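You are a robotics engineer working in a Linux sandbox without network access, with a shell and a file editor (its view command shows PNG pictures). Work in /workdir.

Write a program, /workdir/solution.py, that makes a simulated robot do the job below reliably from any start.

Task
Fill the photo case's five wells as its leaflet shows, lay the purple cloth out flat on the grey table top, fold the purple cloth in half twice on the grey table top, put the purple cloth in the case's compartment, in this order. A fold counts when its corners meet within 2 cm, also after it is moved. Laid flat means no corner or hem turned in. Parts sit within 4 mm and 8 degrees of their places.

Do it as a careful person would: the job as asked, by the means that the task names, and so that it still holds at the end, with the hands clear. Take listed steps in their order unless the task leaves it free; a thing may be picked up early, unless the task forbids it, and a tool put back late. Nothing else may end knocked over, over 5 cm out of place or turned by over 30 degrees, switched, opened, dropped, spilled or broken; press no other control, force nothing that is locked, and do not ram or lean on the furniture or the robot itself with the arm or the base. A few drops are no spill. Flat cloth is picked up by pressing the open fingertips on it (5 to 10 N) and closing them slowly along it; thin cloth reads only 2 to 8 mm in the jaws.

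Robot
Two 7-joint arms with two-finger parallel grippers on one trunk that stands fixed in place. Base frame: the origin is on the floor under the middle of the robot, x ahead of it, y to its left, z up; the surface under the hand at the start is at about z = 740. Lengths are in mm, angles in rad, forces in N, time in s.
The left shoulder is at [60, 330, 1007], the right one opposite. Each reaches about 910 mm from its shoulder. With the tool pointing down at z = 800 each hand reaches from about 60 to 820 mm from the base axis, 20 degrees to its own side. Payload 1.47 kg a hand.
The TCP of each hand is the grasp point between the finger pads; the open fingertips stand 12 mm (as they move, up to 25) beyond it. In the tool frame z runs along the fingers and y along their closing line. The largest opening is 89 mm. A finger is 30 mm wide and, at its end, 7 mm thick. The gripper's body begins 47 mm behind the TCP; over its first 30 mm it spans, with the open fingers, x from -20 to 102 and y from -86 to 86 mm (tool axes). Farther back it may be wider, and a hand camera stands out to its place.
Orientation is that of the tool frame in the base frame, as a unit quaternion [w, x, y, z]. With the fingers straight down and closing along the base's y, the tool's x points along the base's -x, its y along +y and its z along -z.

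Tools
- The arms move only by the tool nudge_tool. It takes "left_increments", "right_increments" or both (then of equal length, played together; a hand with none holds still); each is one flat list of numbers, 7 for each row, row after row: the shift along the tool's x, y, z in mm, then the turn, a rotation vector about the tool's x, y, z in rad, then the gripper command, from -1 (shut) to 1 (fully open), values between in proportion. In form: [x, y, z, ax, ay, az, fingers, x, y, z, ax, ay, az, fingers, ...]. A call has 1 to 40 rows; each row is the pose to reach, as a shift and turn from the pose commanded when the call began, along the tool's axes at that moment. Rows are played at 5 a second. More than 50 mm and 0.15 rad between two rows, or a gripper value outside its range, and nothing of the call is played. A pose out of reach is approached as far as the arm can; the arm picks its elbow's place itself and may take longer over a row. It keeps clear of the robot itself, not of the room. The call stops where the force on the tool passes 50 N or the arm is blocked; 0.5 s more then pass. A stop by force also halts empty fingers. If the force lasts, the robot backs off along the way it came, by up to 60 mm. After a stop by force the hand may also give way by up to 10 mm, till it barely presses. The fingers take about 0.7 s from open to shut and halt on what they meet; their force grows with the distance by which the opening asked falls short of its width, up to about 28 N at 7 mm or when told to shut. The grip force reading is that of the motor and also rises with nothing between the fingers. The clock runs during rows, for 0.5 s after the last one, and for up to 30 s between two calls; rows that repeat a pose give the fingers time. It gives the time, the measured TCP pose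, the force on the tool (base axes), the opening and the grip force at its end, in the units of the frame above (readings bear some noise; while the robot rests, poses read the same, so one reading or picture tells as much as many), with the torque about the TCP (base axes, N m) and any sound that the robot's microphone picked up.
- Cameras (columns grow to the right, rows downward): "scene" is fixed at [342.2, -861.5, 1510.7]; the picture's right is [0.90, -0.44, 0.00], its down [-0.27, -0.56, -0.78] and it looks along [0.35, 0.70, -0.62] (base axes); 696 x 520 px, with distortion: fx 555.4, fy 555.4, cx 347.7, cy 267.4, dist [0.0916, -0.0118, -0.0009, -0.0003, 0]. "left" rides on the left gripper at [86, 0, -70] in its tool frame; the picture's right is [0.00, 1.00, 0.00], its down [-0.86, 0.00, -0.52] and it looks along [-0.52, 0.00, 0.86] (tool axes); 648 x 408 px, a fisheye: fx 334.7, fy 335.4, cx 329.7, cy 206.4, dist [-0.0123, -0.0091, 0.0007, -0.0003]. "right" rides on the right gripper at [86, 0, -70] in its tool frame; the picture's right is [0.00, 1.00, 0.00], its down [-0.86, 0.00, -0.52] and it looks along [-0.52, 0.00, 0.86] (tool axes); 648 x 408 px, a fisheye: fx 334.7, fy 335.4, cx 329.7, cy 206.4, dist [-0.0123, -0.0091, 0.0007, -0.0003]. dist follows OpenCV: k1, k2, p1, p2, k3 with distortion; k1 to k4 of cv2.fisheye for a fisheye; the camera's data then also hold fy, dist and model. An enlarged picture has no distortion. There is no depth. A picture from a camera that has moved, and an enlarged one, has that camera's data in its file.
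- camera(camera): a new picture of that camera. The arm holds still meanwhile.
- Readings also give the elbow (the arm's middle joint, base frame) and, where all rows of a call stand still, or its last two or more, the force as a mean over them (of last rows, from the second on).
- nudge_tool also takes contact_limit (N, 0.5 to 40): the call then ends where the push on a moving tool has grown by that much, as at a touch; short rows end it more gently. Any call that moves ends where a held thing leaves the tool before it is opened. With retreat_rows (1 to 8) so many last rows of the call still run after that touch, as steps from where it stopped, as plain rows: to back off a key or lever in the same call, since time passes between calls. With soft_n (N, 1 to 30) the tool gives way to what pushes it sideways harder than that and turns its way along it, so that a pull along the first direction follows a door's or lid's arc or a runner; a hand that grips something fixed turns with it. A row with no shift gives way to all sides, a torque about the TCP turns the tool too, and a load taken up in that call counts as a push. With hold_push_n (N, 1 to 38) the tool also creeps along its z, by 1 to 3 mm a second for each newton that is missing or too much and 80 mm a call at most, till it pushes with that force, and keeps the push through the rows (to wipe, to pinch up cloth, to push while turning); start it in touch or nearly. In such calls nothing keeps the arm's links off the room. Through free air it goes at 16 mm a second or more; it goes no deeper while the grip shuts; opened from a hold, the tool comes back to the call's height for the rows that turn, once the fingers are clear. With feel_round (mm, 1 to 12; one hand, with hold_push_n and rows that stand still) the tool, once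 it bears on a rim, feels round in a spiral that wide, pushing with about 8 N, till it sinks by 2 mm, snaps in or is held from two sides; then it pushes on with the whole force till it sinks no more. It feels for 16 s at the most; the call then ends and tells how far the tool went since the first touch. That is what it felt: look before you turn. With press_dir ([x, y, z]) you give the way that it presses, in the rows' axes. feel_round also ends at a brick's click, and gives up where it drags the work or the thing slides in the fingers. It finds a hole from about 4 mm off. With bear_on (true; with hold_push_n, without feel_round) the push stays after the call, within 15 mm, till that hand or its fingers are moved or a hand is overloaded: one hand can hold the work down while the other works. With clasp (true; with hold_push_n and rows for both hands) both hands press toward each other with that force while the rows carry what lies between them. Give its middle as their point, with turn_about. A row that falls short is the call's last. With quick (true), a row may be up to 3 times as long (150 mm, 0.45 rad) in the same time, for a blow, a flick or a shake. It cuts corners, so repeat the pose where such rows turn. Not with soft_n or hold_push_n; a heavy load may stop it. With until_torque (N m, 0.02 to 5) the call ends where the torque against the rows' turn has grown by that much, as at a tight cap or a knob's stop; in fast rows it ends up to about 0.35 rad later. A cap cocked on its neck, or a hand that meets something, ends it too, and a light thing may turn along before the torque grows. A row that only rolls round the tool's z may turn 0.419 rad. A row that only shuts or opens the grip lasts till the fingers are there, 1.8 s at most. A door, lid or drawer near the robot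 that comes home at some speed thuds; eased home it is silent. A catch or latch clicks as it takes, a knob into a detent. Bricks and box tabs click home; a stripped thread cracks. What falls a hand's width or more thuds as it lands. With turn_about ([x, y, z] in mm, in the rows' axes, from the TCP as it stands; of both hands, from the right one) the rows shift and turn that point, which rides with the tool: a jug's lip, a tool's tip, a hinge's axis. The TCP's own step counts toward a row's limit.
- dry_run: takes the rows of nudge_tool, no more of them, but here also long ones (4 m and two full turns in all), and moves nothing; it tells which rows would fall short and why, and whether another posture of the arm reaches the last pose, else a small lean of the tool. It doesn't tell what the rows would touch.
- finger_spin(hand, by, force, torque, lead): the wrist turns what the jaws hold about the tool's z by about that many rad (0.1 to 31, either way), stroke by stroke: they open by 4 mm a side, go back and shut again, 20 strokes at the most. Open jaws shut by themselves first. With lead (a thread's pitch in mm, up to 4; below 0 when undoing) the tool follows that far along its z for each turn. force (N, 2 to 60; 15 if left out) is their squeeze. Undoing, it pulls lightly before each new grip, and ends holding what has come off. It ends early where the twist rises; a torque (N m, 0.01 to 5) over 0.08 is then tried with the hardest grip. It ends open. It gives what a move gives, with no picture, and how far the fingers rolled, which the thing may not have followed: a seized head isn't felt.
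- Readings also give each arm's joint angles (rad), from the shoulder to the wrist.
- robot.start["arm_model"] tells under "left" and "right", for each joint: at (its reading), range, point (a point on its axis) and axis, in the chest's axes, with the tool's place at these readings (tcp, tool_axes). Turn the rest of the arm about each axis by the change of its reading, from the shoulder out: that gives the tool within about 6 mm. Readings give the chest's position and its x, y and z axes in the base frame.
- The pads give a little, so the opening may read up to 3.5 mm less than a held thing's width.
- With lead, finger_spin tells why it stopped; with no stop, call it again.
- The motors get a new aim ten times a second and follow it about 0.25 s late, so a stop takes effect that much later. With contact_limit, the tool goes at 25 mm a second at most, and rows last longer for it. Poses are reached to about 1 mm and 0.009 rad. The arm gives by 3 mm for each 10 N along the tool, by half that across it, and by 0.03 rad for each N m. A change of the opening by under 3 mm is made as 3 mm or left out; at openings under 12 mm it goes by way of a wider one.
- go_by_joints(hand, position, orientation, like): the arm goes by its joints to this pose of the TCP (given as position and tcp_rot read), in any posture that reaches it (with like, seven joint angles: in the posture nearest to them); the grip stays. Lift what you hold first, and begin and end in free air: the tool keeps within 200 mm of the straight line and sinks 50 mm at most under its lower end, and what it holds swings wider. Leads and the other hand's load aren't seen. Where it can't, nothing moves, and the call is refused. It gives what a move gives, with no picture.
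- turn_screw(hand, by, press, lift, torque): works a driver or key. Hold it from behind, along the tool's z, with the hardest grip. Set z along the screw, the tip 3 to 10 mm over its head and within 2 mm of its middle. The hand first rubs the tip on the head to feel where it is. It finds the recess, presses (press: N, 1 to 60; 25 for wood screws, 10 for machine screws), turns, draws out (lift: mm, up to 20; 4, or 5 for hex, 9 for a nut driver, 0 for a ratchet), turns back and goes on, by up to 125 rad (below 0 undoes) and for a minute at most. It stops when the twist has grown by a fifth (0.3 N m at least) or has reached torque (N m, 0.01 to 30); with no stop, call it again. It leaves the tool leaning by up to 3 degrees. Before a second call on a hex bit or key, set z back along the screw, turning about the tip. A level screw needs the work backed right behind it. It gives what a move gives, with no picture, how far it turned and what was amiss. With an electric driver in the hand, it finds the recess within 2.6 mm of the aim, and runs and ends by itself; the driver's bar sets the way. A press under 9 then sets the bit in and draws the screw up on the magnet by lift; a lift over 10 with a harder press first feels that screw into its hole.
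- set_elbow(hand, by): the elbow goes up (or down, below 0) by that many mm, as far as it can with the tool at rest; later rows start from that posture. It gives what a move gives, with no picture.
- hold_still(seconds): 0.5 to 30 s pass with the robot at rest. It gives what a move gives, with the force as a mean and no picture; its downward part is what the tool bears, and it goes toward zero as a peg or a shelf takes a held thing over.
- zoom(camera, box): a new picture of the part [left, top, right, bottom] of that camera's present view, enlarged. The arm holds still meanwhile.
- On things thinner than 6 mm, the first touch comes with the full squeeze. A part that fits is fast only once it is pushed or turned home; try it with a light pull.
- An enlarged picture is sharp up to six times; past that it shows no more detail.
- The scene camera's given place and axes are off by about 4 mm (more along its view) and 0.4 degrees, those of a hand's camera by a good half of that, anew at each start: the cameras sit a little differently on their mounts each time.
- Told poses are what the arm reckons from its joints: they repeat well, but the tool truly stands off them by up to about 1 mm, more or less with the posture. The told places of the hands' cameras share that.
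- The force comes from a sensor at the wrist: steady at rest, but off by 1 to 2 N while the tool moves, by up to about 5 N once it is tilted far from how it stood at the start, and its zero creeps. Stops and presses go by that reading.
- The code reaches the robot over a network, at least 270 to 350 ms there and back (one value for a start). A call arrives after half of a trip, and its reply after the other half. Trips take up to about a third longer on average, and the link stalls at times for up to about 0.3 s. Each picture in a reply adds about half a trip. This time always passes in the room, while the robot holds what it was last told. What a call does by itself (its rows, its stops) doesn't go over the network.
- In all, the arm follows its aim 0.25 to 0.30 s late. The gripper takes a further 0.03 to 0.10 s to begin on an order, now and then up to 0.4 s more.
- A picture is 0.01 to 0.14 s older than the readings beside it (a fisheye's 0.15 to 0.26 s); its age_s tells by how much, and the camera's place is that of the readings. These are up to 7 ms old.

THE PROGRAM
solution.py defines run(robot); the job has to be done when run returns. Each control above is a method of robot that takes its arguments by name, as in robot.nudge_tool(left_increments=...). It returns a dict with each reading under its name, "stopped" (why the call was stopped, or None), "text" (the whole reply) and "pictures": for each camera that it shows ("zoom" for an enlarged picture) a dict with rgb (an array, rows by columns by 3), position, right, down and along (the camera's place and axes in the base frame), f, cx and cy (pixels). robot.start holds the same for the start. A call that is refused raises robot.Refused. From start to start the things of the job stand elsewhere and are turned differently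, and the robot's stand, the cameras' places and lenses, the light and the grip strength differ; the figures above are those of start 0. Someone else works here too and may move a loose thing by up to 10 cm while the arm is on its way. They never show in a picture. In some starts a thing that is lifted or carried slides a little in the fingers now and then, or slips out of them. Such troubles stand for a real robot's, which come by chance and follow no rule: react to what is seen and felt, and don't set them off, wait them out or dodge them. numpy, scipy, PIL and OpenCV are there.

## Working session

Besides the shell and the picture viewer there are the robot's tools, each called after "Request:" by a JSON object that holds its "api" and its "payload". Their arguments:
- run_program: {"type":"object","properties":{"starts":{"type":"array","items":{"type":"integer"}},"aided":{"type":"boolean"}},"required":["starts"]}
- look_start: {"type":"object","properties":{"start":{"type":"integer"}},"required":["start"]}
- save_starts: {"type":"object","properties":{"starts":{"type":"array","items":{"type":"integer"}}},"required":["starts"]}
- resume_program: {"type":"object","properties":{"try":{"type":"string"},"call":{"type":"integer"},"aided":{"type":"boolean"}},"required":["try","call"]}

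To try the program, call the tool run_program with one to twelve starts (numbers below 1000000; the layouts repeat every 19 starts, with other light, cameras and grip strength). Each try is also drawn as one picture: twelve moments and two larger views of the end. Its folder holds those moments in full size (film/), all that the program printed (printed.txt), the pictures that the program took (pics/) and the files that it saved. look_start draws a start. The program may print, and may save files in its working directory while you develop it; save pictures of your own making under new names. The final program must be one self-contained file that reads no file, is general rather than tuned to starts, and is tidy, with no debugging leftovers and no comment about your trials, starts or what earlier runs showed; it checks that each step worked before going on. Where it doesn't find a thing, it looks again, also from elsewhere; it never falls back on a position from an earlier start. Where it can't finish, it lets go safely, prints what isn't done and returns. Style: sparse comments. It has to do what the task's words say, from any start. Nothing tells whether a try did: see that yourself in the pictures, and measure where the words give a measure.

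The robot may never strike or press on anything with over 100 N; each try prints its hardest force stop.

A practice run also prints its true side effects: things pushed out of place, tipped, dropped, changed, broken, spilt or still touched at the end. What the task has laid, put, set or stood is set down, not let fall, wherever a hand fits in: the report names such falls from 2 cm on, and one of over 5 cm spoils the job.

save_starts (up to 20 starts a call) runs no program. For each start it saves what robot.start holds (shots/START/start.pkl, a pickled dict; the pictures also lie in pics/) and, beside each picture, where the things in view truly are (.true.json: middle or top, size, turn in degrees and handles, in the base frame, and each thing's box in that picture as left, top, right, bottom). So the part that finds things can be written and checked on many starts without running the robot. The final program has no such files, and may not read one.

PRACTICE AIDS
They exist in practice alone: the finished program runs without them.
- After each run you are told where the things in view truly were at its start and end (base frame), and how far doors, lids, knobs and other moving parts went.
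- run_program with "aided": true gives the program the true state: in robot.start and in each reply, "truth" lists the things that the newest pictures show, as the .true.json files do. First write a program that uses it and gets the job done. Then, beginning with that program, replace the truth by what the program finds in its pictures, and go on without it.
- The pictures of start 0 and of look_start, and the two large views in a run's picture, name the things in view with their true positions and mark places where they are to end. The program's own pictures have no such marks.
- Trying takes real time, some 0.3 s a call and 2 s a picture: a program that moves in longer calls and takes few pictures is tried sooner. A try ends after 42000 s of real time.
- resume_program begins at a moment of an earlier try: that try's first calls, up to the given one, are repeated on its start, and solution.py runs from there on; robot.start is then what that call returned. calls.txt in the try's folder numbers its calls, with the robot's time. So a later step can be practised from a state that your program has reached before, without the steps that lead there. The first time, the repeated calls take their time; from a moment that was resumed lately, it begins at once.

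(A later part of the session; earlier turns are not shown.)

```bash
cd /workdir; grep -c "def tidy" src/cloth.py; awk '/layout 7/{p=1} p' v/fk1.txt | grep -v "diagonals\|true\|neat" | sed 's/\.0\b//g; s/, /,/g' | cut -c1-130; for f in runs/06[45]_*/log.txt; do awk -v f=${f:5:12} '/PHASE fold the cloth again/{p=1} p&&/^  way/{w=$0; sub(/.*\[\[/,"",w); split(w,a,"\\], \\["); split(a[1],b,","); split(a[2],c,","); s=b[1]"/"c[1]} p&&/^  crease/{s=s" c"$2} p&&/^  pinched/{printf "%s e%s | ", s, $2; p=0} END{print f}' $f; done | tr -d '[,'
```

```text
1
== layout 7 comp [485. -70.] 44 brink 201 left 450
  way 13.3 [('r',[444,146],112),('l',[411,260],-68)] 16 -> [590,270] 0 [[0,0,0,5,5,0,0],[0,9,9,9,10,9,9]]
  way 2.2 [('r',[292,270],180),('l',[588,270],180)] 270 -> [425,115] 285 [[0,0,0,0,0,0,0],[0,5,0,0,5,0,0]]
  way 10.1 [('l',[391,241],-75),('r',[426,111],-75)] 15 -> [380,145] 300 [[10,10,10,10,9,9,9,9,8],[-10,-10,-10,-10,0,0,-11,-8,-9]]
  way 1.2 [('l',[376,152],-150)] -60 -> [320,200] 270 [[0,0,0,0,0,0,0,0]]
  way 1.9 [('l',[381,143],-150)] -60 -> [320,200] 270 [[0,10,9,9,9,9,9,0]]
  stow 1.7 right -90 [[324,181,769],[403,5,831],[545,-131,781]] [41,41,41,41,41,41,41,41,41,41,40]
  stow 1.4 right -90 [[320,204,773],[394,17,832],[537,-123,781]] [8,20,30,30,30,30,30,30,30,30,40]
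  45.7s
== layout 8 comp [ 507. -162.] 179 brink 301 left 450
  way 11.1 [('r',[499,126],107),('l',[477,247],-73)] 11 -> [650,150] 0 [[0,0,0,0,0,0,0],[0,-5,-5,-9,-9,-9,-9]]
  way 2.2 [('r',[352,150],180),('l',[648,150],180)] 270 -> [530,35] 285 [[0,0,0,0,0,0,0],[0,-5,-5,-5,-9,-9,-9]]
  way 6.5 [('l',[496,161],-75),('r',[531,31],-75)] 15 -> [485,40] 300 [[20,17,17,17,17,17,17,16,15],[-10,-9,-9,-9,-9,-9,-9,-9,-8]]
  way 0.7 [('l',[481,47],-150)] -60 -> [485,195] 270 [[0,0,0,0,0,0,0,0]]
  way 1.3 [('l',[486,38],-150)] -60 -> [485,195] 270 [[0,10,9,9,9,9,9,0]]
  stow 0 right -90 [[485,176,767],[508,-33,829],[505,-247,781]] [40,40,40,40,40,40,40,40,40,40,40]
  stow 0.4 right -90 [[485,199,773],[507,-19,832],[506,-236,781]] [8,20,30,30,30,30,30,30,30,30,40]
  42.5s
== layout 9 comp [ 479. -286.] 16 brink 201 left 300
  way 10.6 [('r',[454,1],122),('l',[410,104],-58)] 23 -> [605,60] 0 [[10,10,10,10,10,15,0],[0,-5,-5,-9,-9,-9,-9]]
  way 0.9 [('r',[455,-88],90),('l',[455,208],90)] 0 -> [500,40] 15 [[0,0,0,0,0,0,0],[0,0,0,0,0,0,0]]
  way 4.1 [('l',[374,6],15),('r',[504,41],-165)] -75 -> [425,-100] 285 [[20,17,17,17,17,16,16],[10,9,9,9,9,9,8]]
  way 0.5 [('l',[423,-92],-165)] -75 -> [410,55] 270 [[0,0,0,0,0,0,0]]
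  way 0.8 [('l',[426,-103],-165)] -75 -> [410,55] 270 [[0,0,5,5,5,5,0]]
  stow 0.1 right -90 [[410,36,767],[442,-167,829],[502,-368,781]] [40,40,40,40,40,40,40,40,40,40,40]
  stow 0.5 right -90 [[410,59,773],[440,-153,832],[499,-358,781]] [8,20,30,30,30,30,30,30,30,30,40]
  36.0s
20/10 c4.3 e2.0 | 20/20 c3.9 e2.3 | 20/10 c2.3 e3.1 | 32/0 c2.3 e3.9 | 0/-10 e5.1 | 064_start151
0/20 c6.8 e3.2 | 0/10 c4.4 e4.0 | 064_start152
0/20 c1.5 e1.5 | 10/20 c2.3 e2.3 | 10/20 c2.7 e2.7 | 10/20 c4.9 e1.9 | 0/20 c1.9 e2.7 | 064_start153
20/10 c4.3 e3.5 | 32/0 c4.9 e3.2 | 32/0 c2.7 e2.7 | 20/0 c4.1 e2.4 | 20/-10 c5.7 e3.5 | 20/-10 c5.7 e3.2 | 32/0 c2.4 e2.4 | 064_start154
20/-10 c5.4 e3.1 | 0/0 e2.7 | 064_start155
0/10 c5.2 e3.6 | 20/-10 c4.8 e3.6 | 064_start156
20/-10 c2.8 e3.8 | 20/-10 c4.9 e3.1 | 0/0 e2.4 | 20/-10 c3.1 e3.8 | 20/-10 c4.5 e3.5 | 32/-20 c3.5 e3.1 | 064_start157
20/0 c1.9 e1.9 | 20/0 c1.9 e1.9 | 20/0 c5.7 e0.0 | 20/0 c4.9 e0.0 | 20/10 c9.7 e0.0 | 064_start158
20/-10 c1.7 e2.4 | 20/-10 c2.9 e3.1 | 064_start159
064_start160
0/20 c2.9 e3.6 | 20/10 c4.3 e4.3 | 32/10 c4.9 e6.8 | 32/10 c4.9 e4.3 | 10/10 c5.2 e3.6 | 20/-20 c4.3 e3.2 | 064_start161
20/-10 c2.1 e2.1 | 0/20 c2.1 e2.7 | 0/0 e2.7 | 064_start162
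0/0 c2.0 e2.4 | 065_start163
20/10 c5.9 e3.1 | 065_start164
065_start165
0/0 c2.4 e1.5 | 0/0 c2.4 e2.8 | 065_start166
10/20 c4.4 e3.6 | 065_start167
20/-10 c5.3 e3.1 | 065_start168
0/20 c2.6 e3.3 | 065_start169
20/10 c4.8 e3.6 | 065_start170
0/10 c3.2 e4.0 | 065_start171
20/10 c6.0 e5.6 | 065_start172
32/0 c2.0 e0.0 | 20/10 c6.0 e3.2 | 065_start173
10/-20 c5.1 e2.7 | 065_start175
```

```bash
cd /workdir && ls && wc -l src/*
```

```text
brief.py
build.py
corners.py
crop.py
dev.py
ed.py
exp.py
fake.py
fk.sh
flats.py
folds.py
grid.py
last.py
lay.py
lg.py
ll
lx
mkset.py
pics
pk.py
runs
seq.py
sheet.py
shots
show.py
solution.py
src
start0
story.py
surveys.py
t1.py
t2.py
t3.py
t4.py
t5.py
t6.py
t7.py
t8.py
t9.py
truth.py
v
zs
     1 src/ORDER
   257 src/base.py
   565 src/cloth.py
   189 src/clothplan.py
   141 src/clothsee.py
   110 src/main.py
   245 src/motion.py
   263 src/parts.py
   165 src/partsee.py
   144 src/room.py
   216 src/roomsee.py
  2296 total
```

```bash
cd /workdir && cat src/cloth.py src/main.py
```

```text
# ---------------------------------------------------------------- handling the cloth

PINCH_FORCE = 8.0
THICK_RIDGE = 3.0
TWO_LAYERS = 2.55
SLANT = 40
SURVEY_PITCH = 26
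STROKED_DIAGONAL = 498.0
LOOP_PULL = 18.0
LOOP_STAGES = [(0, 0, 56, 8), (60, 0, 30, 8), (32, LOOP_PULL, 22, 12)]


def holds_cloth(hand):
    return 0.6 < hand.width < 22


def above(route, height, opening=None):
    return {hand: [(poses[0][0] + height * UP, poses[0][1], opening)] for hand, poses in route.items()}


def anywhere(centres, _):
    return excess(np.linalg.norm(centres - [480, 150], axis=-1), 150)


class Folder:
    def __init__(self, robot, room):
        self.robot, self.room, self.planner = robot, room, Planner(robot, room)
        self.chance = np.random.default_rng(0)
        self.ahead = 0.0
        self.last_held, self.curls, self.crease_insets = [], [], cycle((10, 20, 14))
        self.doubled = self.low_nose = self.rumpled = self.tidied = False

    # ---- looking

    def survey(self, z=TABLE_Z + 2, yaw=180, lean=0):
        robot, room = self.robot, self.room
        for _ in range(5):
            hand, aim = robot.left if room.cloth[1] > 0 else robot.right, at(room.cloth, TABLE_Z)
            robot.rearrange({hand: (*hand.vantage(aim, 500, yaw, lean - SURVEY_PITCH, SURVEY_PITCH), MAX_OPENING)})
            wide = robot.look(hand)
            heap = find_heap([wide], room.table)
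            if heap is None:
                room.survey()
                continue
            room.cloth = (heap.min(0) + heap.max(0)) / 2
            if norm(room.cloth - aim[:2]) < 80:
                radius = np.abs(at(heap - room.cloth, 0) @ wide.axes[:, :2]).max() + 35
                shape = Silhouette(robot.zoom(hand, at(room.cloth, TABLE_Z), radius), room.cloth, z)
                if shape.share < 0.03:
                    continue
                say("survey", shape.centre, shape.share * 100, [(t.corner.round().tolist(), round(t.flaw, 1)) for t in shape.tips], [round(length_of(e)) for e in shape.edges])
                Spy.me.cloth()
                room.check_case(wide)
                return shape
        raise GiveUp("the cloth was not found")

    def calibrate(self, shape):
        """Learn how the left camera sits, from a second picture of the flat cloth with the hand turned round."""
        hand, first = self.robot.left, shape.view
        other = self.survey(yaw=20)
        slides = turn([0, 1, 0], -SURVEY_PITCH)[:, :2]
        shift = slides @ np.linalg.lstsq(((first.tool[1] - other.view.tool[1]) @ slides)[:2], other.centre - shape.centre, rcond=None)[0]
        say("  left mount", shift)
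        if norm(shift) < 9:
            hand.mount[:3] += shift
            other.view.remount(hand.mount)
        return Silhouette(other.view, other.centre, other.z)

    # ---- moving

    def approach(self, goals, shape):
        """Bring the hands over the cloth; with a shape, True only if it still lies so."""
        robot, first = self.robot, next(iter(goals))
        for hand in goals:
            robot.untangle(hand)
        return robot.rearrange(goals) and (shape is None or shape.matches(robot.look(first), first.pos))

    def touch(self, grasp, route, shape, hands=None):
        """Set the fingertips, or only those of some hands, on the cloth at the route's start."""
        if self.approach({hand: path[0] for hand, path in above(route, HOVER, grasp.opening).items()}, shape):
            if self.lower({hand: route[hand] for hand in hands or route}):
                return True
            self.release(grasp.hands, grasp.opening)
        return False

    def lower(self, route):
        self.robot.follow(above(route, -2), speed=25, settle=0, contact_limit=5)
        return all(hand.pos[2] < poses[0][0][2] + 18 for hand, poses in route.items())

    def gather(self, hands, opening):
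        """Press the open fingertips on the cloth and close them along it."""
        for _ in range(3):
            openings = [opening] * 3 + [*np.arange(opening - 8, 14, -8), 0, 0]
            if self.robot.play({hand: [(hand.pos, hand.rot, width) for width in openings] for hand in hands}, hold_push_n=PINCH_FORCE):
                return
            opening = min(hand.width for hand in hands)

    def pinch(self, grasp, route, shape=None):
        """Pinch the cloth up and try the hold."""
        if self.touch(grasp, route, shape):
            self.gather(route, grasp.opening)
            say("  pinched", [hand.width for hand in route])
            Spy.me.cloth()
            if all(map(holds_cloth, route)) and self.robot.follow(above(route, 18), speed=90) and all(map(holds_cloth, route)):
                say("  lifted", [hand.width for hand in route])
                return True
            self.unpinch(route, grasp.opening)
        return False

    def clamp(self, hand, tip, opening):
        """Shut the fingers without pressing, their tips staying at that height."""
        self.robot.play({hand: [(tip - tip_length(max(width, 16)) * hand.rot[:, 2], hand.rot, width)
                                for width in [*np.arange(opening - 12, 18, -12), 16, 0, 0]]})

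    def pinch_doubled(self, grasp, route, shape):
        """Raise the crease and draw it outward: both layers then rise in a loop between the open fingers at the other edge."""
        robot, (edge, crease), (tip, _, _) = self.robot, grasp.hands, grasp.start[0]
        if not self.touch(grasp, route, shape, [crease]):
            return False
        self.gather([crease], grasp.opening)
        say("  crease", crease.width)
        self.rumpled = True
        if holds_cloth(crease) and crease.width > TWO_LAYERS:
            outward, fingers, start = unit(at(grasp.start[1][0] - tip, 0)), edge.rot[:, 2], crease.pos
            tip = route[edge][0][0] + tip_length(grasp.opening) * fingers
            for lift, pull, opening, height in LOOP_STAGES:
                robot.follow({crease: [(start + lift * UP + pull * outward, None, None)],
                              edge: [(tip + height * UP + pull * outward - tip_length(opening) * fingers, None, opening)]}, speed=60, settle=0)
                say("  LOOP", lift and robot.zoom(edge, tip + 26 * UP + pull * outward, 75) and Spy.me.n)
            self.clamp(edge, tip + height * UP + pull * outward, opening)
            say("  pinched", [hand.width for hand in route], robot.zoom(edge, tip + 26 * UP + pull * outward, 75) and Spy.me.n)
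            if all(map(holds_cloth, route)) and edge.width > TWO_LAYERS:
                self.rumpled = self.tidied = False
                return True
            self.release([edge], 40)
        self.unpinch({crease: route[crease]}, grasp.opening, True)
        return False

    def unpinch(self, route, opening, smooth=False):
        self.robot.follow(above(route, 3), speed=25, settle=0, contact_limit=5)
        if smooth:
            self.robot.play({hand: [(hand.pos, hand.rot, width) for width in opening * ramp(np.arange(10), 3, 8)] for hand in route},
                            hold_push_n=PINCH_FORCE)
        self.release(list(route), opening)

    def scoop(self, grasp, route, shape):
        """Slip the lower of the slanted fingers under the raised crease and shut the upper one on it."""
        robot = self.robot

        def poses(lead, back=0):
            return {hand: [(position + (grasp.opening - 4) / 2 * upper_side(rot) + at(lead * heading(grasp.ahead), 0) - back * rot[:, 2],
                            rot, grasp.opening)] for hand, ((position, rot, _), *_) in route.items()}

        if self.approach({hand: path[0] for hand, path in poses(16, HOVER).items()}, shape):
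            robot.follow(poses(16, -4), speed=25, settle=0, contact_limit=2)
            say("  scoop height", [hand.pos[2] - path[0][0][2] for hand, path in poses(16).items()])
            if all(hand.pos[2] < path[0][0][2] + 8 for hand, path in poses(16).items()):
                robot.follow({hand: [(at(path[0][0], hand.pos[2]), None, None)] for hand, path in poses(0).items()}, speed=25, settle=0)
                robot.grip(route, 16, rows=4, settle=0)
                robot.grip(route, 0, settle=2)
                say("  scooped", [hand.width for hand in route])
                if all(map(holds_cloth, route)):
                    return True
            self.release(grasp.hands, grasp.opening)
        return False

    def nip(self, grasp, route, shape):
        """Pin the cloth with one finger just behind its crease, and turn the crease up with the other."""
        (hand, ((position, rot, _), *_)), = route.items()
        outward = at(heading(grasp.ahead), 0) / 2
        if self.touch(grasp, {hand: [(position + (grasp.opening - 4) * outward, rot, None)]}, shape):
            self.robot.play({hand: [(hand.pos - (grasp.opening - max(width, 4)) * outward, hand.rot, width)
                                    for width in [grasp.opening] * 4 + [*np.arange(grasp.opening - 6, 14, -6), 0, 0]]}, hold_push_n=4)
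            say("  nipped", hand.width, self.robot.zoom(hand, hand.fingertips(), 60) and Spy.me.n)
            Spy.me.cloth()
            if holds_cloth(hand) and hand.width > TWO_LAYERS:
                return True
            self.release([hand], grasp.opening)
        return False

    def release(self, hands, opening):
        robot = self.robot
        robot.grip(hands, opening, rows=2, settle=0)
        robot.follow({hand: [(hand.pos - 25 * hand.rot[:, 2] + height * UP, None, None) for height in (0, HOVER - 25)]
                      for hand in hands}, speed=120, settle=0)
        for hand in hands:
            self.shed(hand)

    def shed(self, hand):
        """If the cloth clings to an open finger, rub it off on the table."""
        robot = self.robot
        for force in (6, 9, 12):
            if not clings(robot.look(hand, bare=True), hand):
                return
            say("  snag", hand.side)
            robot.move(hand, rot=tool_axes(hand.yaw()), opening=14)
            robot.move(hand, at(hand.pos, TABLE_Z + 20), speed=25, contact_limit=4)
            robot.grip([hand], 75, rows=6, hold_push_n=force)
            robot.move(hand, hand.pos + 90 * UP, speed=120)

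    def carry(self, route, first, last):
        arrived = self.robot.follow({hand: poses[first:last] for hand, poses in route.items()}, speed=150)
        say("  w", [hand.width for hand in route])
        Spy.me.cloth()
        return all(holds_cloth(hand) and (arrived or norm(hand.pos - poses[last - 1][0]) < 25) for hand, poses in route.items())

    def lay(self, route, first, opening):
        """Follow the route to its end on the table and let go."""
        if all(map(holds_cloth, route)) and self.carry(route, first, -1):
            self.robot.follow({hand: poses[-1:] for hand, poses in route.items()}, speed=25, contact_limit=6)
            self.last_held = [(hand.fingertips()[:2], hand.width > THICK_RIDGE) for hand in route]
            self.release(list(route), opening)
        else:
            self.put_down()

    def way_down(self, hands, sheet, lure=anywhere):
        """A route that lays the cloth which those hands hold now, or None."""
        tips = [hand.fingertips() for hand in hands]
        line = bearing(tips[0] - tips[1]) if len(hands) == 2 else hands[0].yaw()
        grasps = []
        for ahead in [self.ahead] if len(hands) == 2 else line + np.arange(0, 360, 90):
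            flips = [90 * round(wrap(hand.yaw() - ahead) / 90) for hand in hands]
            grasps.append((0, Grasp(ahead, 30, hands, [(tip, ahead) for tip in tips], flips)))

        def frames(grasp, end, goal):
            return sheet.carry(grasp, grasp.middle, grasp.ahead, end, goal, sheet.span - 8) + sheet.lay(grasp, end, goal)

        way = self.planner.best_way(grasps, sheet, lure, frames, holding=True)
        if way:
            self.room.cloth = way[1] - sheet.hang / 2 * heading(way[2])
        return way and way[3]

    def put_down(self):
        """Lay the cloth on the table with one hand, if any still holds it."""
        robot = self.robot
        hand, idle = sorted(robot.hands, key=holds_cloth, reverse=True)
        robot.grip([idle] if holds_cloth(hand) else robot.hands, 50)
        lift = [(at(hand.pos, max(hand.pos[2], TABLE_Z + 200)), None, None)]
        robot.follow({hand: 2 * lift, idle: [(at(idle.pos, max(idle.pos[2], TABLE_Z + 200)), None, None), idle.rest()]})
        if holds_cloth(hand):
            route = self.way_down([hand], Sheet(0, 380, 0, 12))
            if route and self.carry(route, 0, -1):
                robot.follow({hand: route[hand][-1:]}, speed=25, contact_limit=6)
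            elif holds_cloth(hand):
                robot.move(hand, at(hand.pos, TABLE_Z + 45), speed=25, contact_limit=4)
            self.last_held = []
            self.release([hand], 44)

    # ---- laying it flat

    def corner_spot(self, tip, side, inset):
        """Where to pinch a tip across the edge before it (0) or after it (1), and the direction to close in."""
        along = tip.sides[side]
        inward = left_of(along) * (1 if side else -1)
        reach = 30 if tip.notch else np.clip(8 + (inset + 25) / np.tan(np.radians(tip.angle + 0.1)), 20, 60)
        return tip.corner + reach * along + inset * inward, bearing(-inward)

    def hems(self, shape, inset):
        """Pairs of pinches (place, closing direction) that may hold one hem, each with a doubt that is near 0 for a whole, plain one."""
        frills = np.maximum(shape.bends(6), 0)
        for pair in permutations(shape.tips, 2):
            first, second = pair
            length = norm(first.corner - second.corner)
            again = [thick for tip in pair for xy, thick in self.last_held if norm(tip.xy - xy) < 60]
            doubt = 0.3 * len(again) + 0.8 * sum(again) + 1.5 * (len(again) > 1 and shape.share < 0.9)
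            shortness = (CLOTH_SIDE - 10 - length) / (55 - 30 * ramp(shape.share, 0.7, 0.85))
            spots = [self.corner_spot(first, 1, inset), self.corner_spot(second, 0, inset)]
            yield (doubt + max((length - CLOTH_SIDE - 8) / 10, shortness, 0) + 0.35 * (first.flaw + second.flaw)
                   + min(shape.bulge(*pair) / 12, 5) + 1.8 * sum(shape.roughness(xy) for xy, _ in spots)), spots
            if shape.share < 0.3 and not (first.notch or second.notch):
                # In a heap the folds make smooth outlines, and a gathered hem a frilly one.
                arc = shape.between(*pair)
                yield (doubt + 3.5 - frills[arc].mean() / 6 + abs(2 * len(arc) - 0.58 * CLOTH_SIDE) / 70 + (first.angle + second.angle) / 100
                       + shape.bulge(*pair) / 80), [(tip.inside, facing([first.xy, second.xy])) for tip in pair]

    def spread(self, shape, whim, over, inset):
        """Take the two tips likeliest to be the ends of a hem, pull them taut and draw the cloth over the table, if `over` on its other face."""
        robot, grasps, sure = self.robot, [], set()
        for doubt, spots in self.hems(shape, inset):
            if norm(spots[0][0] - spots[1][0]) > 80 and min(shape.depth(xy) for xy, _ in spots) > 6:
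< truncated lines 283-384 >
...eave is askew, stroke the cloth outward along its shorter diagonal; True if that was tried."""
        short, long = sorted((shape.edges[::2, 0], shape.edges[1::2, 0]), key=length_of)
        say("  diagonals", length_of(short), length_of(long))
        return length_of(long) - length_of(short) > 7 and self.stretch(shape, short, STROKED_DIAGONAL, 45, PINCH_FORCE)

    def smooth_strip(self, shape):
        self.rumpled = False
        return self.stretch(shape, [shape.edge_facing(self.ahead + side).mean(0) for side in (90, -90)], CLOTH_SIDE + 6, 32, 5)

    # ---- folding

    def turning(self, centres, ahead):
        """For each free wall's inward heading: the degrees that cloth at those places must turn on its way in."""
        way = self.room.compartment().centre - centres
        course = np.degrees(np.arctan2(way[..., 1], way[..., 0]))
        return {entry: np.abs(wrap(course - ahead)) + np.abs(wrap(entry - course))
                for entry in self.room.case.yaw + np.array([90, 180, 270])}

    def lure_strip(self, centres, goal):
        left, right = (np.linalg.norm(centres - hand.shoulder[:2], axis=-1) for hand in self.robot.hands)
        turning = np.min([list(self.turning(centres, goal + side).values()) for side in (90, -90)], axis=(0, 1))
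        in_line = ramp(abs(wrap(2 * goal + 56)), 70, 30)
        return 2 * in_line + excess(right - 630, 70) + excess(340 - left, 40) + excess(turning, 120)

    def lure_packet(self, centres, goal):
        right = np.linalg.norm(centres - self.robot.right.shoulder[:2], axis=-1)
        turning = np.min(list(self.turning(centres, goal).values()), axis=0)
        return excess(turning, 30) + excess(right - 600, 200) + excess(62 - self.room.case.gap(centres + 88 * heading(goal)), 8)

    def curl_cost(self, shape, ahead):
        """Corners that curl up do least harm in the leading half, which comes to lie underneath."""
        return sum(excess(z - 12, 6) if (xy - shape.centre) @ heading(ahead) > 0 else excess(z - 5, 4) for xy, z in self.curls)

    def least_curl(self, shape):
        self.curls = shape.curls(self.survey(yaw=270, lean=32))
        say("  curls", [(xy.round().tolist(), round(z, 1)) for xy, z in self.curls], [round(self.curl_cost(shape, facing(edge)), 1) for edge in shape.edges])
        return min(self.curl_cost(shape, facing(edge)) for edge in shape.edges)

    def middles(self, shape, insets):
        """Spots on the middles of opposite long edges, the edge that trailed last coming first."""
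        pairs = [sorted(pair, key=lambda edge: edge.mean(0) @ heading(self.ahead)) for pair in zip(shape.edges[:2], shape.edges[2:])]
        return [[shape.inside(edge, inset) for edge, inset in zip(pair, insets)] for pair in pairs if length_of(pair[0]) > 250]

    def abreast(self, spots, opening):
        return [grasp for ahead in bearing(spots[0] - spots[1]) + np.array([90, -90])
                for grasp in self.planner.grasps(ahead, opening, [(xy, ahead) for xy in spots])]

    def across_strip(self, spots):
        """Grasps on the open edge and the crease; the hand at the open edge has its camera on the outside."""
        grasps = [grasp for grasp in self.abreast(spots, 48) if heading(grasp.start[0][1]) @ (spots[1] - spots[0]) > 0]
        for grasp in grasps:
            grasp.staggers, grasp.pitch_play = [(HOVER, 0), (35, 0), (8, 30), (8, 60)], 6
        return grasps

    def halve(self, shape, grasps, sheet, lure, pinch, pull=0, fit=None):
        """Lift the cloth by two middles, so that its halves hang together, and lay it down; False if the arms cannot."""
        def frames(grasp, end, goal):
            middle, span = grasp.middle + pull * unit(grasp.start[1][0][:2] - grasp.middle), sheet.span - 2
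            return [grasp.start, grasp.frame(middle, grasp.ahead, sheet.top, min(grasp.span, span)),
                    *sheet.carry(grasp, middle, grasp.ahead, end, goal, span), *sheet.lay(grasp, end, goal)]

        way = self.planner.best_way([(2 * self.curl_cost(shape, grasp.ahead), grasp) for grasp in grasps], sheet, lure, frames, fit=fit)
        if way and pinch(way[0], way[3], shape):
            _, end, self.ahead, route = way
            self.room.cloth, self.doubled, self.curls = end - sheet.hang / 2 * heading(self.ahead), True, []
            self.lay(route, 1, 32)
        return bool(way)

    def fold(self, shape):
        @cache
        def foldable(x, y, goal):
            return all(any(self.planner.steer(grasp, [grasp.start]) for grasp in self.across_strip([x, y] - np.outer([132, 12], heading(goal + error))))
                       for error in (-5, 5))

        grasps = [grasp for spots in self.middles(shape, (22, 22)) for grasp in self.abreast(spots, 46)]
        span = min([CLOTH_SIDE - 46] + [grasp.span for grasp in grasps])
        return self.halve(shape, grasps, Sheet(span, 157, 80, 12, SLANT, tug=50), self.lure_strip, self.pinch, fit=foldable)

    def fold_again(self, shape):
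        grasps = [grasp for spots in self.middles(shape, (24, next(self.crease_insets))) for grasp in self.across_strip(spots)]
        sheet = Sheet(min([150] + [grasp.span for grasp in grasps]), 150, 70, 12, SLANT, tug=100)
        return self.halve(shape, grasps, sheet, self.lure_packet, self.pinch_doubled, LOOP_PULL)

    def by_the_nose(self, shape, low):
        crease = shape.edge_facing(self.ahead)
        inset, slant = (21, 8) if low else (10, SLANT if self.room.case.gap(crease.mean(0)) > 90 else 32)
        return self.planner.grasps(facing(crease), 40, [(shape.inside(crease, inset), facing(crease))], slant)

    def take_nose(self, grasp, route, shape):
        if (self.nip if self.low_nose else self.scoop)(grasp, route, shape):
            return True
        self.low_nose = not self.low_nose
        return False

    def tidy(self, shape):
        """Draw the folded cloth up over the table's edge, which evens out its layers; False if the arms cannot."""
        sheet = Sheet(0, 155, 90, 12, SLANT, self.room.table)

        def lure(centres, goal):
            return self.lure_packet(centres, goal) / 3 + 99 * (not sheet.scraped(goal))

        def frames(grasp, end, goal):
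            return [grasp.start, grasp.frame(shape.centre, grasp.ahead, sheet.top),
                    *sheet.carry(grasp, shape.centre, grasp.ahead, end, goal, 0), *sheet.lay(grasp, end, goal)]

        way = self.planner.best_way([(0, grasp) for grasp in self.by_the_nose(shape, self.low_nose)], sheet, lure, frames)
        if way and self.take_nose(way[0], way[3], shape):
            _, end, self.ahead, route = way
            say("  tidy", self.ahead)
            self.room.cloth, self.tidied = end - sheet.hang / 2 * heading(self.ahead), True
            self.lay(route, 1, 32)
        return bool(way)

    def is_strip(self, shape):
        return shape.is_oblong((150, 184), (315, 362), 15, 24)

    def is_packet(self, shape):
        return shape.is_oblong((145, 190), (145, 196), 12, 24)

    # ---- putting it in the case

    def ways_in(self, grasp, centre):
        """Frames that draw the folded cloth low over a wall of the compartment, or else lift it in, with their costs."""
        room = self.room
        goal, hanging = room.compartment().centre, Sheet(0, 150, 30, 22, SLANT)
        s = np.linspace(0.1, 1, 10)
        for entry, turning in self.turning(centre, grasp.ahead).items():
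            # Dragged cloth follows like a trailer with its axle behind the middle.
            first, last = centre - 45 * heading(grasp.ahead), goal - 45 * heading(entry)
            pull = norm(last - first) / 3
            curve = BPoly(np.array([first, first + pull * heading(grasp.ahead), last - pull * heading(entry), last])[:, None], [0, 1])
            course = unit(curve(s, 1))
            track, tips = curve(s) + 45 * course, curve(s) + (41 + norm(grasp.middle - centre)) * course
            heights = np.minimum(np.interp(np.linalg.norm(tips - tips[-1], axis=1), (0, 60, 170), (22, 58, 70)), 15 + 220 * s)
            yield (excess(turning, 45) + excess(80 - room.foam().gap(track).min(), 10),
                   [grasp.frame(xy, bearing(way), height, 0, SLANT) for xy, way, height in zip(tips, course, heights)])
            yield (5 + turning / 200, [grasp.frame(centre, grasp.ahead, 200),
                                       *hanging.carry(grasp, centre, grasp.ahead, tips[-1], entry, 0), *hanging.lay(grasp, tips[-1], entry)])

    def settle_in(self, shape):
        """Press on the folded cloth in the compartment and slide it square into the middle."""
        goal = self.room.compartment()
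        swing = np.mean([wrap(4 * (goal.yaw - facing(edge))) / 4 for edge in shape.edges])
        spot = shape.centre + 25 * unit(goal.centre - shape.centre)
        end = goal.centre + (turn(UP, swing) @ at(spot - shape.centre, 0))[:2]
        way = self.stroke(spot, end, goal.yaw + np.array([0, 45, 90, 135]), 60, swing)
        say("  settle", end - spot, swing, bool(way))
        if way and self.touch(*way, None):
            hand = way[0].hands[0]
            self.robot.play({hand: [(hand.pos + share * at(end - spot, 0), turn(UP, share * swing) @ hand.rot, 60)
                                    for share in ramp(np.arange(14), 3, 12)]}, hold_push_n=6)
            self.release([hand], 60)
        return bool(way)

    def stow(self, shape):
        room = self.room
        self.robot.rearrange({})
        room.look_for_case()
        if room.compartment().gap(shape.centre) < 0:
            return self.settle_in(shape)
        if not self.tidied and self.tidy(shape):
            return True
        ways = []
        for grasp in self.by_the_nose(shape, self.low_nose):
            for cost, frames in self.ways_in(grasp, shape.centre):
                steered = self.planner.steer(grasp, [grasp.start] + frames)
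                if steered:
                    ways.append((cost + steered[0] + 0.5 * (grasp.hands[0] is self.robot.left), grasp, steered[1]))
        if not ways:
            return False
        cost, grasp, route = min(ways, key=lambda way: way[0])
        say("  stow", cost, grasp.hands[0].side, round(grasp.ahead), [p[0].round().tolist() for p in route[grasp.hands[0]][::5]], [round(angle_between(p[1][:, 2], -UP)) for p in route[grasp.hands[0]]])
        if self.take_nose(grasp, route, shape):
            room.cloth = room.compartment().centre
            self.lay(route, 1, 32)
        return True

    def is_stowed(self, shape):
        self.robot.rearrange({})
        self.room.look_for_case()
        say("  inside", self.room.compartment().gap(shape.outline).max())
        return self.room.compartment().gap(shape.outline).max() < 3 and self.is_packet(shape)


# ---------------------------------------------------------------- the job

STEPS = ["fill the wells", "lay the cloth flat", "fold the cloth", "fold the cloth again", "put the cloth in the compartment"]
CLOTH_TRIES = 4


class Job:
    def __init__(self, api):
        self.robot = Robot(api)
        self.room = Room(self.robot)
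        self.packer, self.folder = Packer(self.robot, self.room), Folder(self.robot, self.room)
        self.done = 0

    def uncover_wells(self):
        robot, room = self.robot, self.room
        for yaw in (-70, -110, -70, -200, -290):
            robot.follow({robot.left: [robot.left.rest()]})
            if room.measure_wells(yaw):
                return
            if room.heap.gap(room.foam().outline()).min() < 0:
                self.folder.draw_out(self.folder.survey())
            robot.rearrange({})
            room.survey()
        raise GiveUp("the wells were not found")

    def lay_flat(self, shape):
        folder = self.folder
        if not folder.is_flat(shape):
            shape = folder.flatten(shape)
        for bearable in (2.3, 2.3, 4, 8, np.inf):
            if not self.robot.left.mount.any():
                shape = folder.calibrate(shape)
            if folder.square_up(shape):
                shape = folder.survey()
            if folder.is_flat(shape) and folder.least_curl(shape) < bearable:
                break
            shape = folder.flatten(shape)
        return shape

    def fold_and_stow(self, shape):
        """Go on from the flat cloth for as long as each step is seen to have worked, or to have changed nothing."""
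        folder = self.folder
        looks = {2: folder.is_flat, 3: folder.is_strip, 4: folder.is_packet, 5: folder.is_stowed}
        steps = {2: folder.fold, 3: folder.fold_again, 4: folder.stow}
        self.done = 2
        for _ in range(12):
            say("PHASE", STEPS[self.done])
            if not steps[self.done](shape):
                break
            height = TABLE_Z + 4.5 * self.done - 4
            shape = folder.survey(height)
            if folder.rumpled and folder.smooth_strip(shape):
                shape = folder.survey(height - 4.5)
            if looks[self.done + 1](shape):
                self.done += 1
            elif not looks[self.done](shape):
                break
            if self.done == len(STEPS):
                return shape
        self.done = 1
        return shape

    def work(self):
        robot, packer, folder = self.robot, self.packer, self.folder
        self.room.survey()
        self.uncover_wells()
        packer.fill(KINDS)
        self.done = 1
        say("PHASE", STEPS[self.done])
        packer.make_room()
        shape = self.fold_and_stow(self.lay_flat(folder.survey()))
        for _ in range(CLOTH_TRIES - 1):
            if self.done < len(STEPS):
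                say("PHASE again")
                shape = self.fold_and_stow(self.lay_flat(shape))
        if self.done < len(STEPS):
            raise GiveUp("the cloth would not fold neatly")
        say("PHASE check")
        robot.rearrange({})
        packer.fill(packer.unseated(KINDS))

    def withdraw(self):
        """Set down whatever is still held and take the hands clear."""
        robot = self.robot
        if any(map(holds_cloth, robot.hands)):
            self.folder.put_down()
        for hand in robot.hands:
            if hand.width > hand.opening + 3:
                robot.move(hand, at(hand.pos, TABLE_Z + 25), speed=25, contact_limit=3)
                robot.grip([hand], hand.width + 14, rows=3)
                robot.move(hand, hand.pos + 100 * UP, speed=120)
        robot.rearrange({})


def run(robot):
    robot = Spy(robot)  # dev
    job = Job(robot)
    try:
        job.work()
        print("Done: the wells are filled and the cloth lies folded in the compartment.")
    except (GiveUp, robot.Refused) as trouble:
        print(f"Stopped: {trouble}. Not done: {', '.join(STEPS[job.done:] or STEPS[:1])}.")
        say("STOPPED", trouble)
    except Exception:  # dev
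        say(__import__("traceback").format_exc())
    with suppress(GiveUp, robot.Refused):
        job.withdraw()
    say("END", job.done, Spy.me.state["t"])
```

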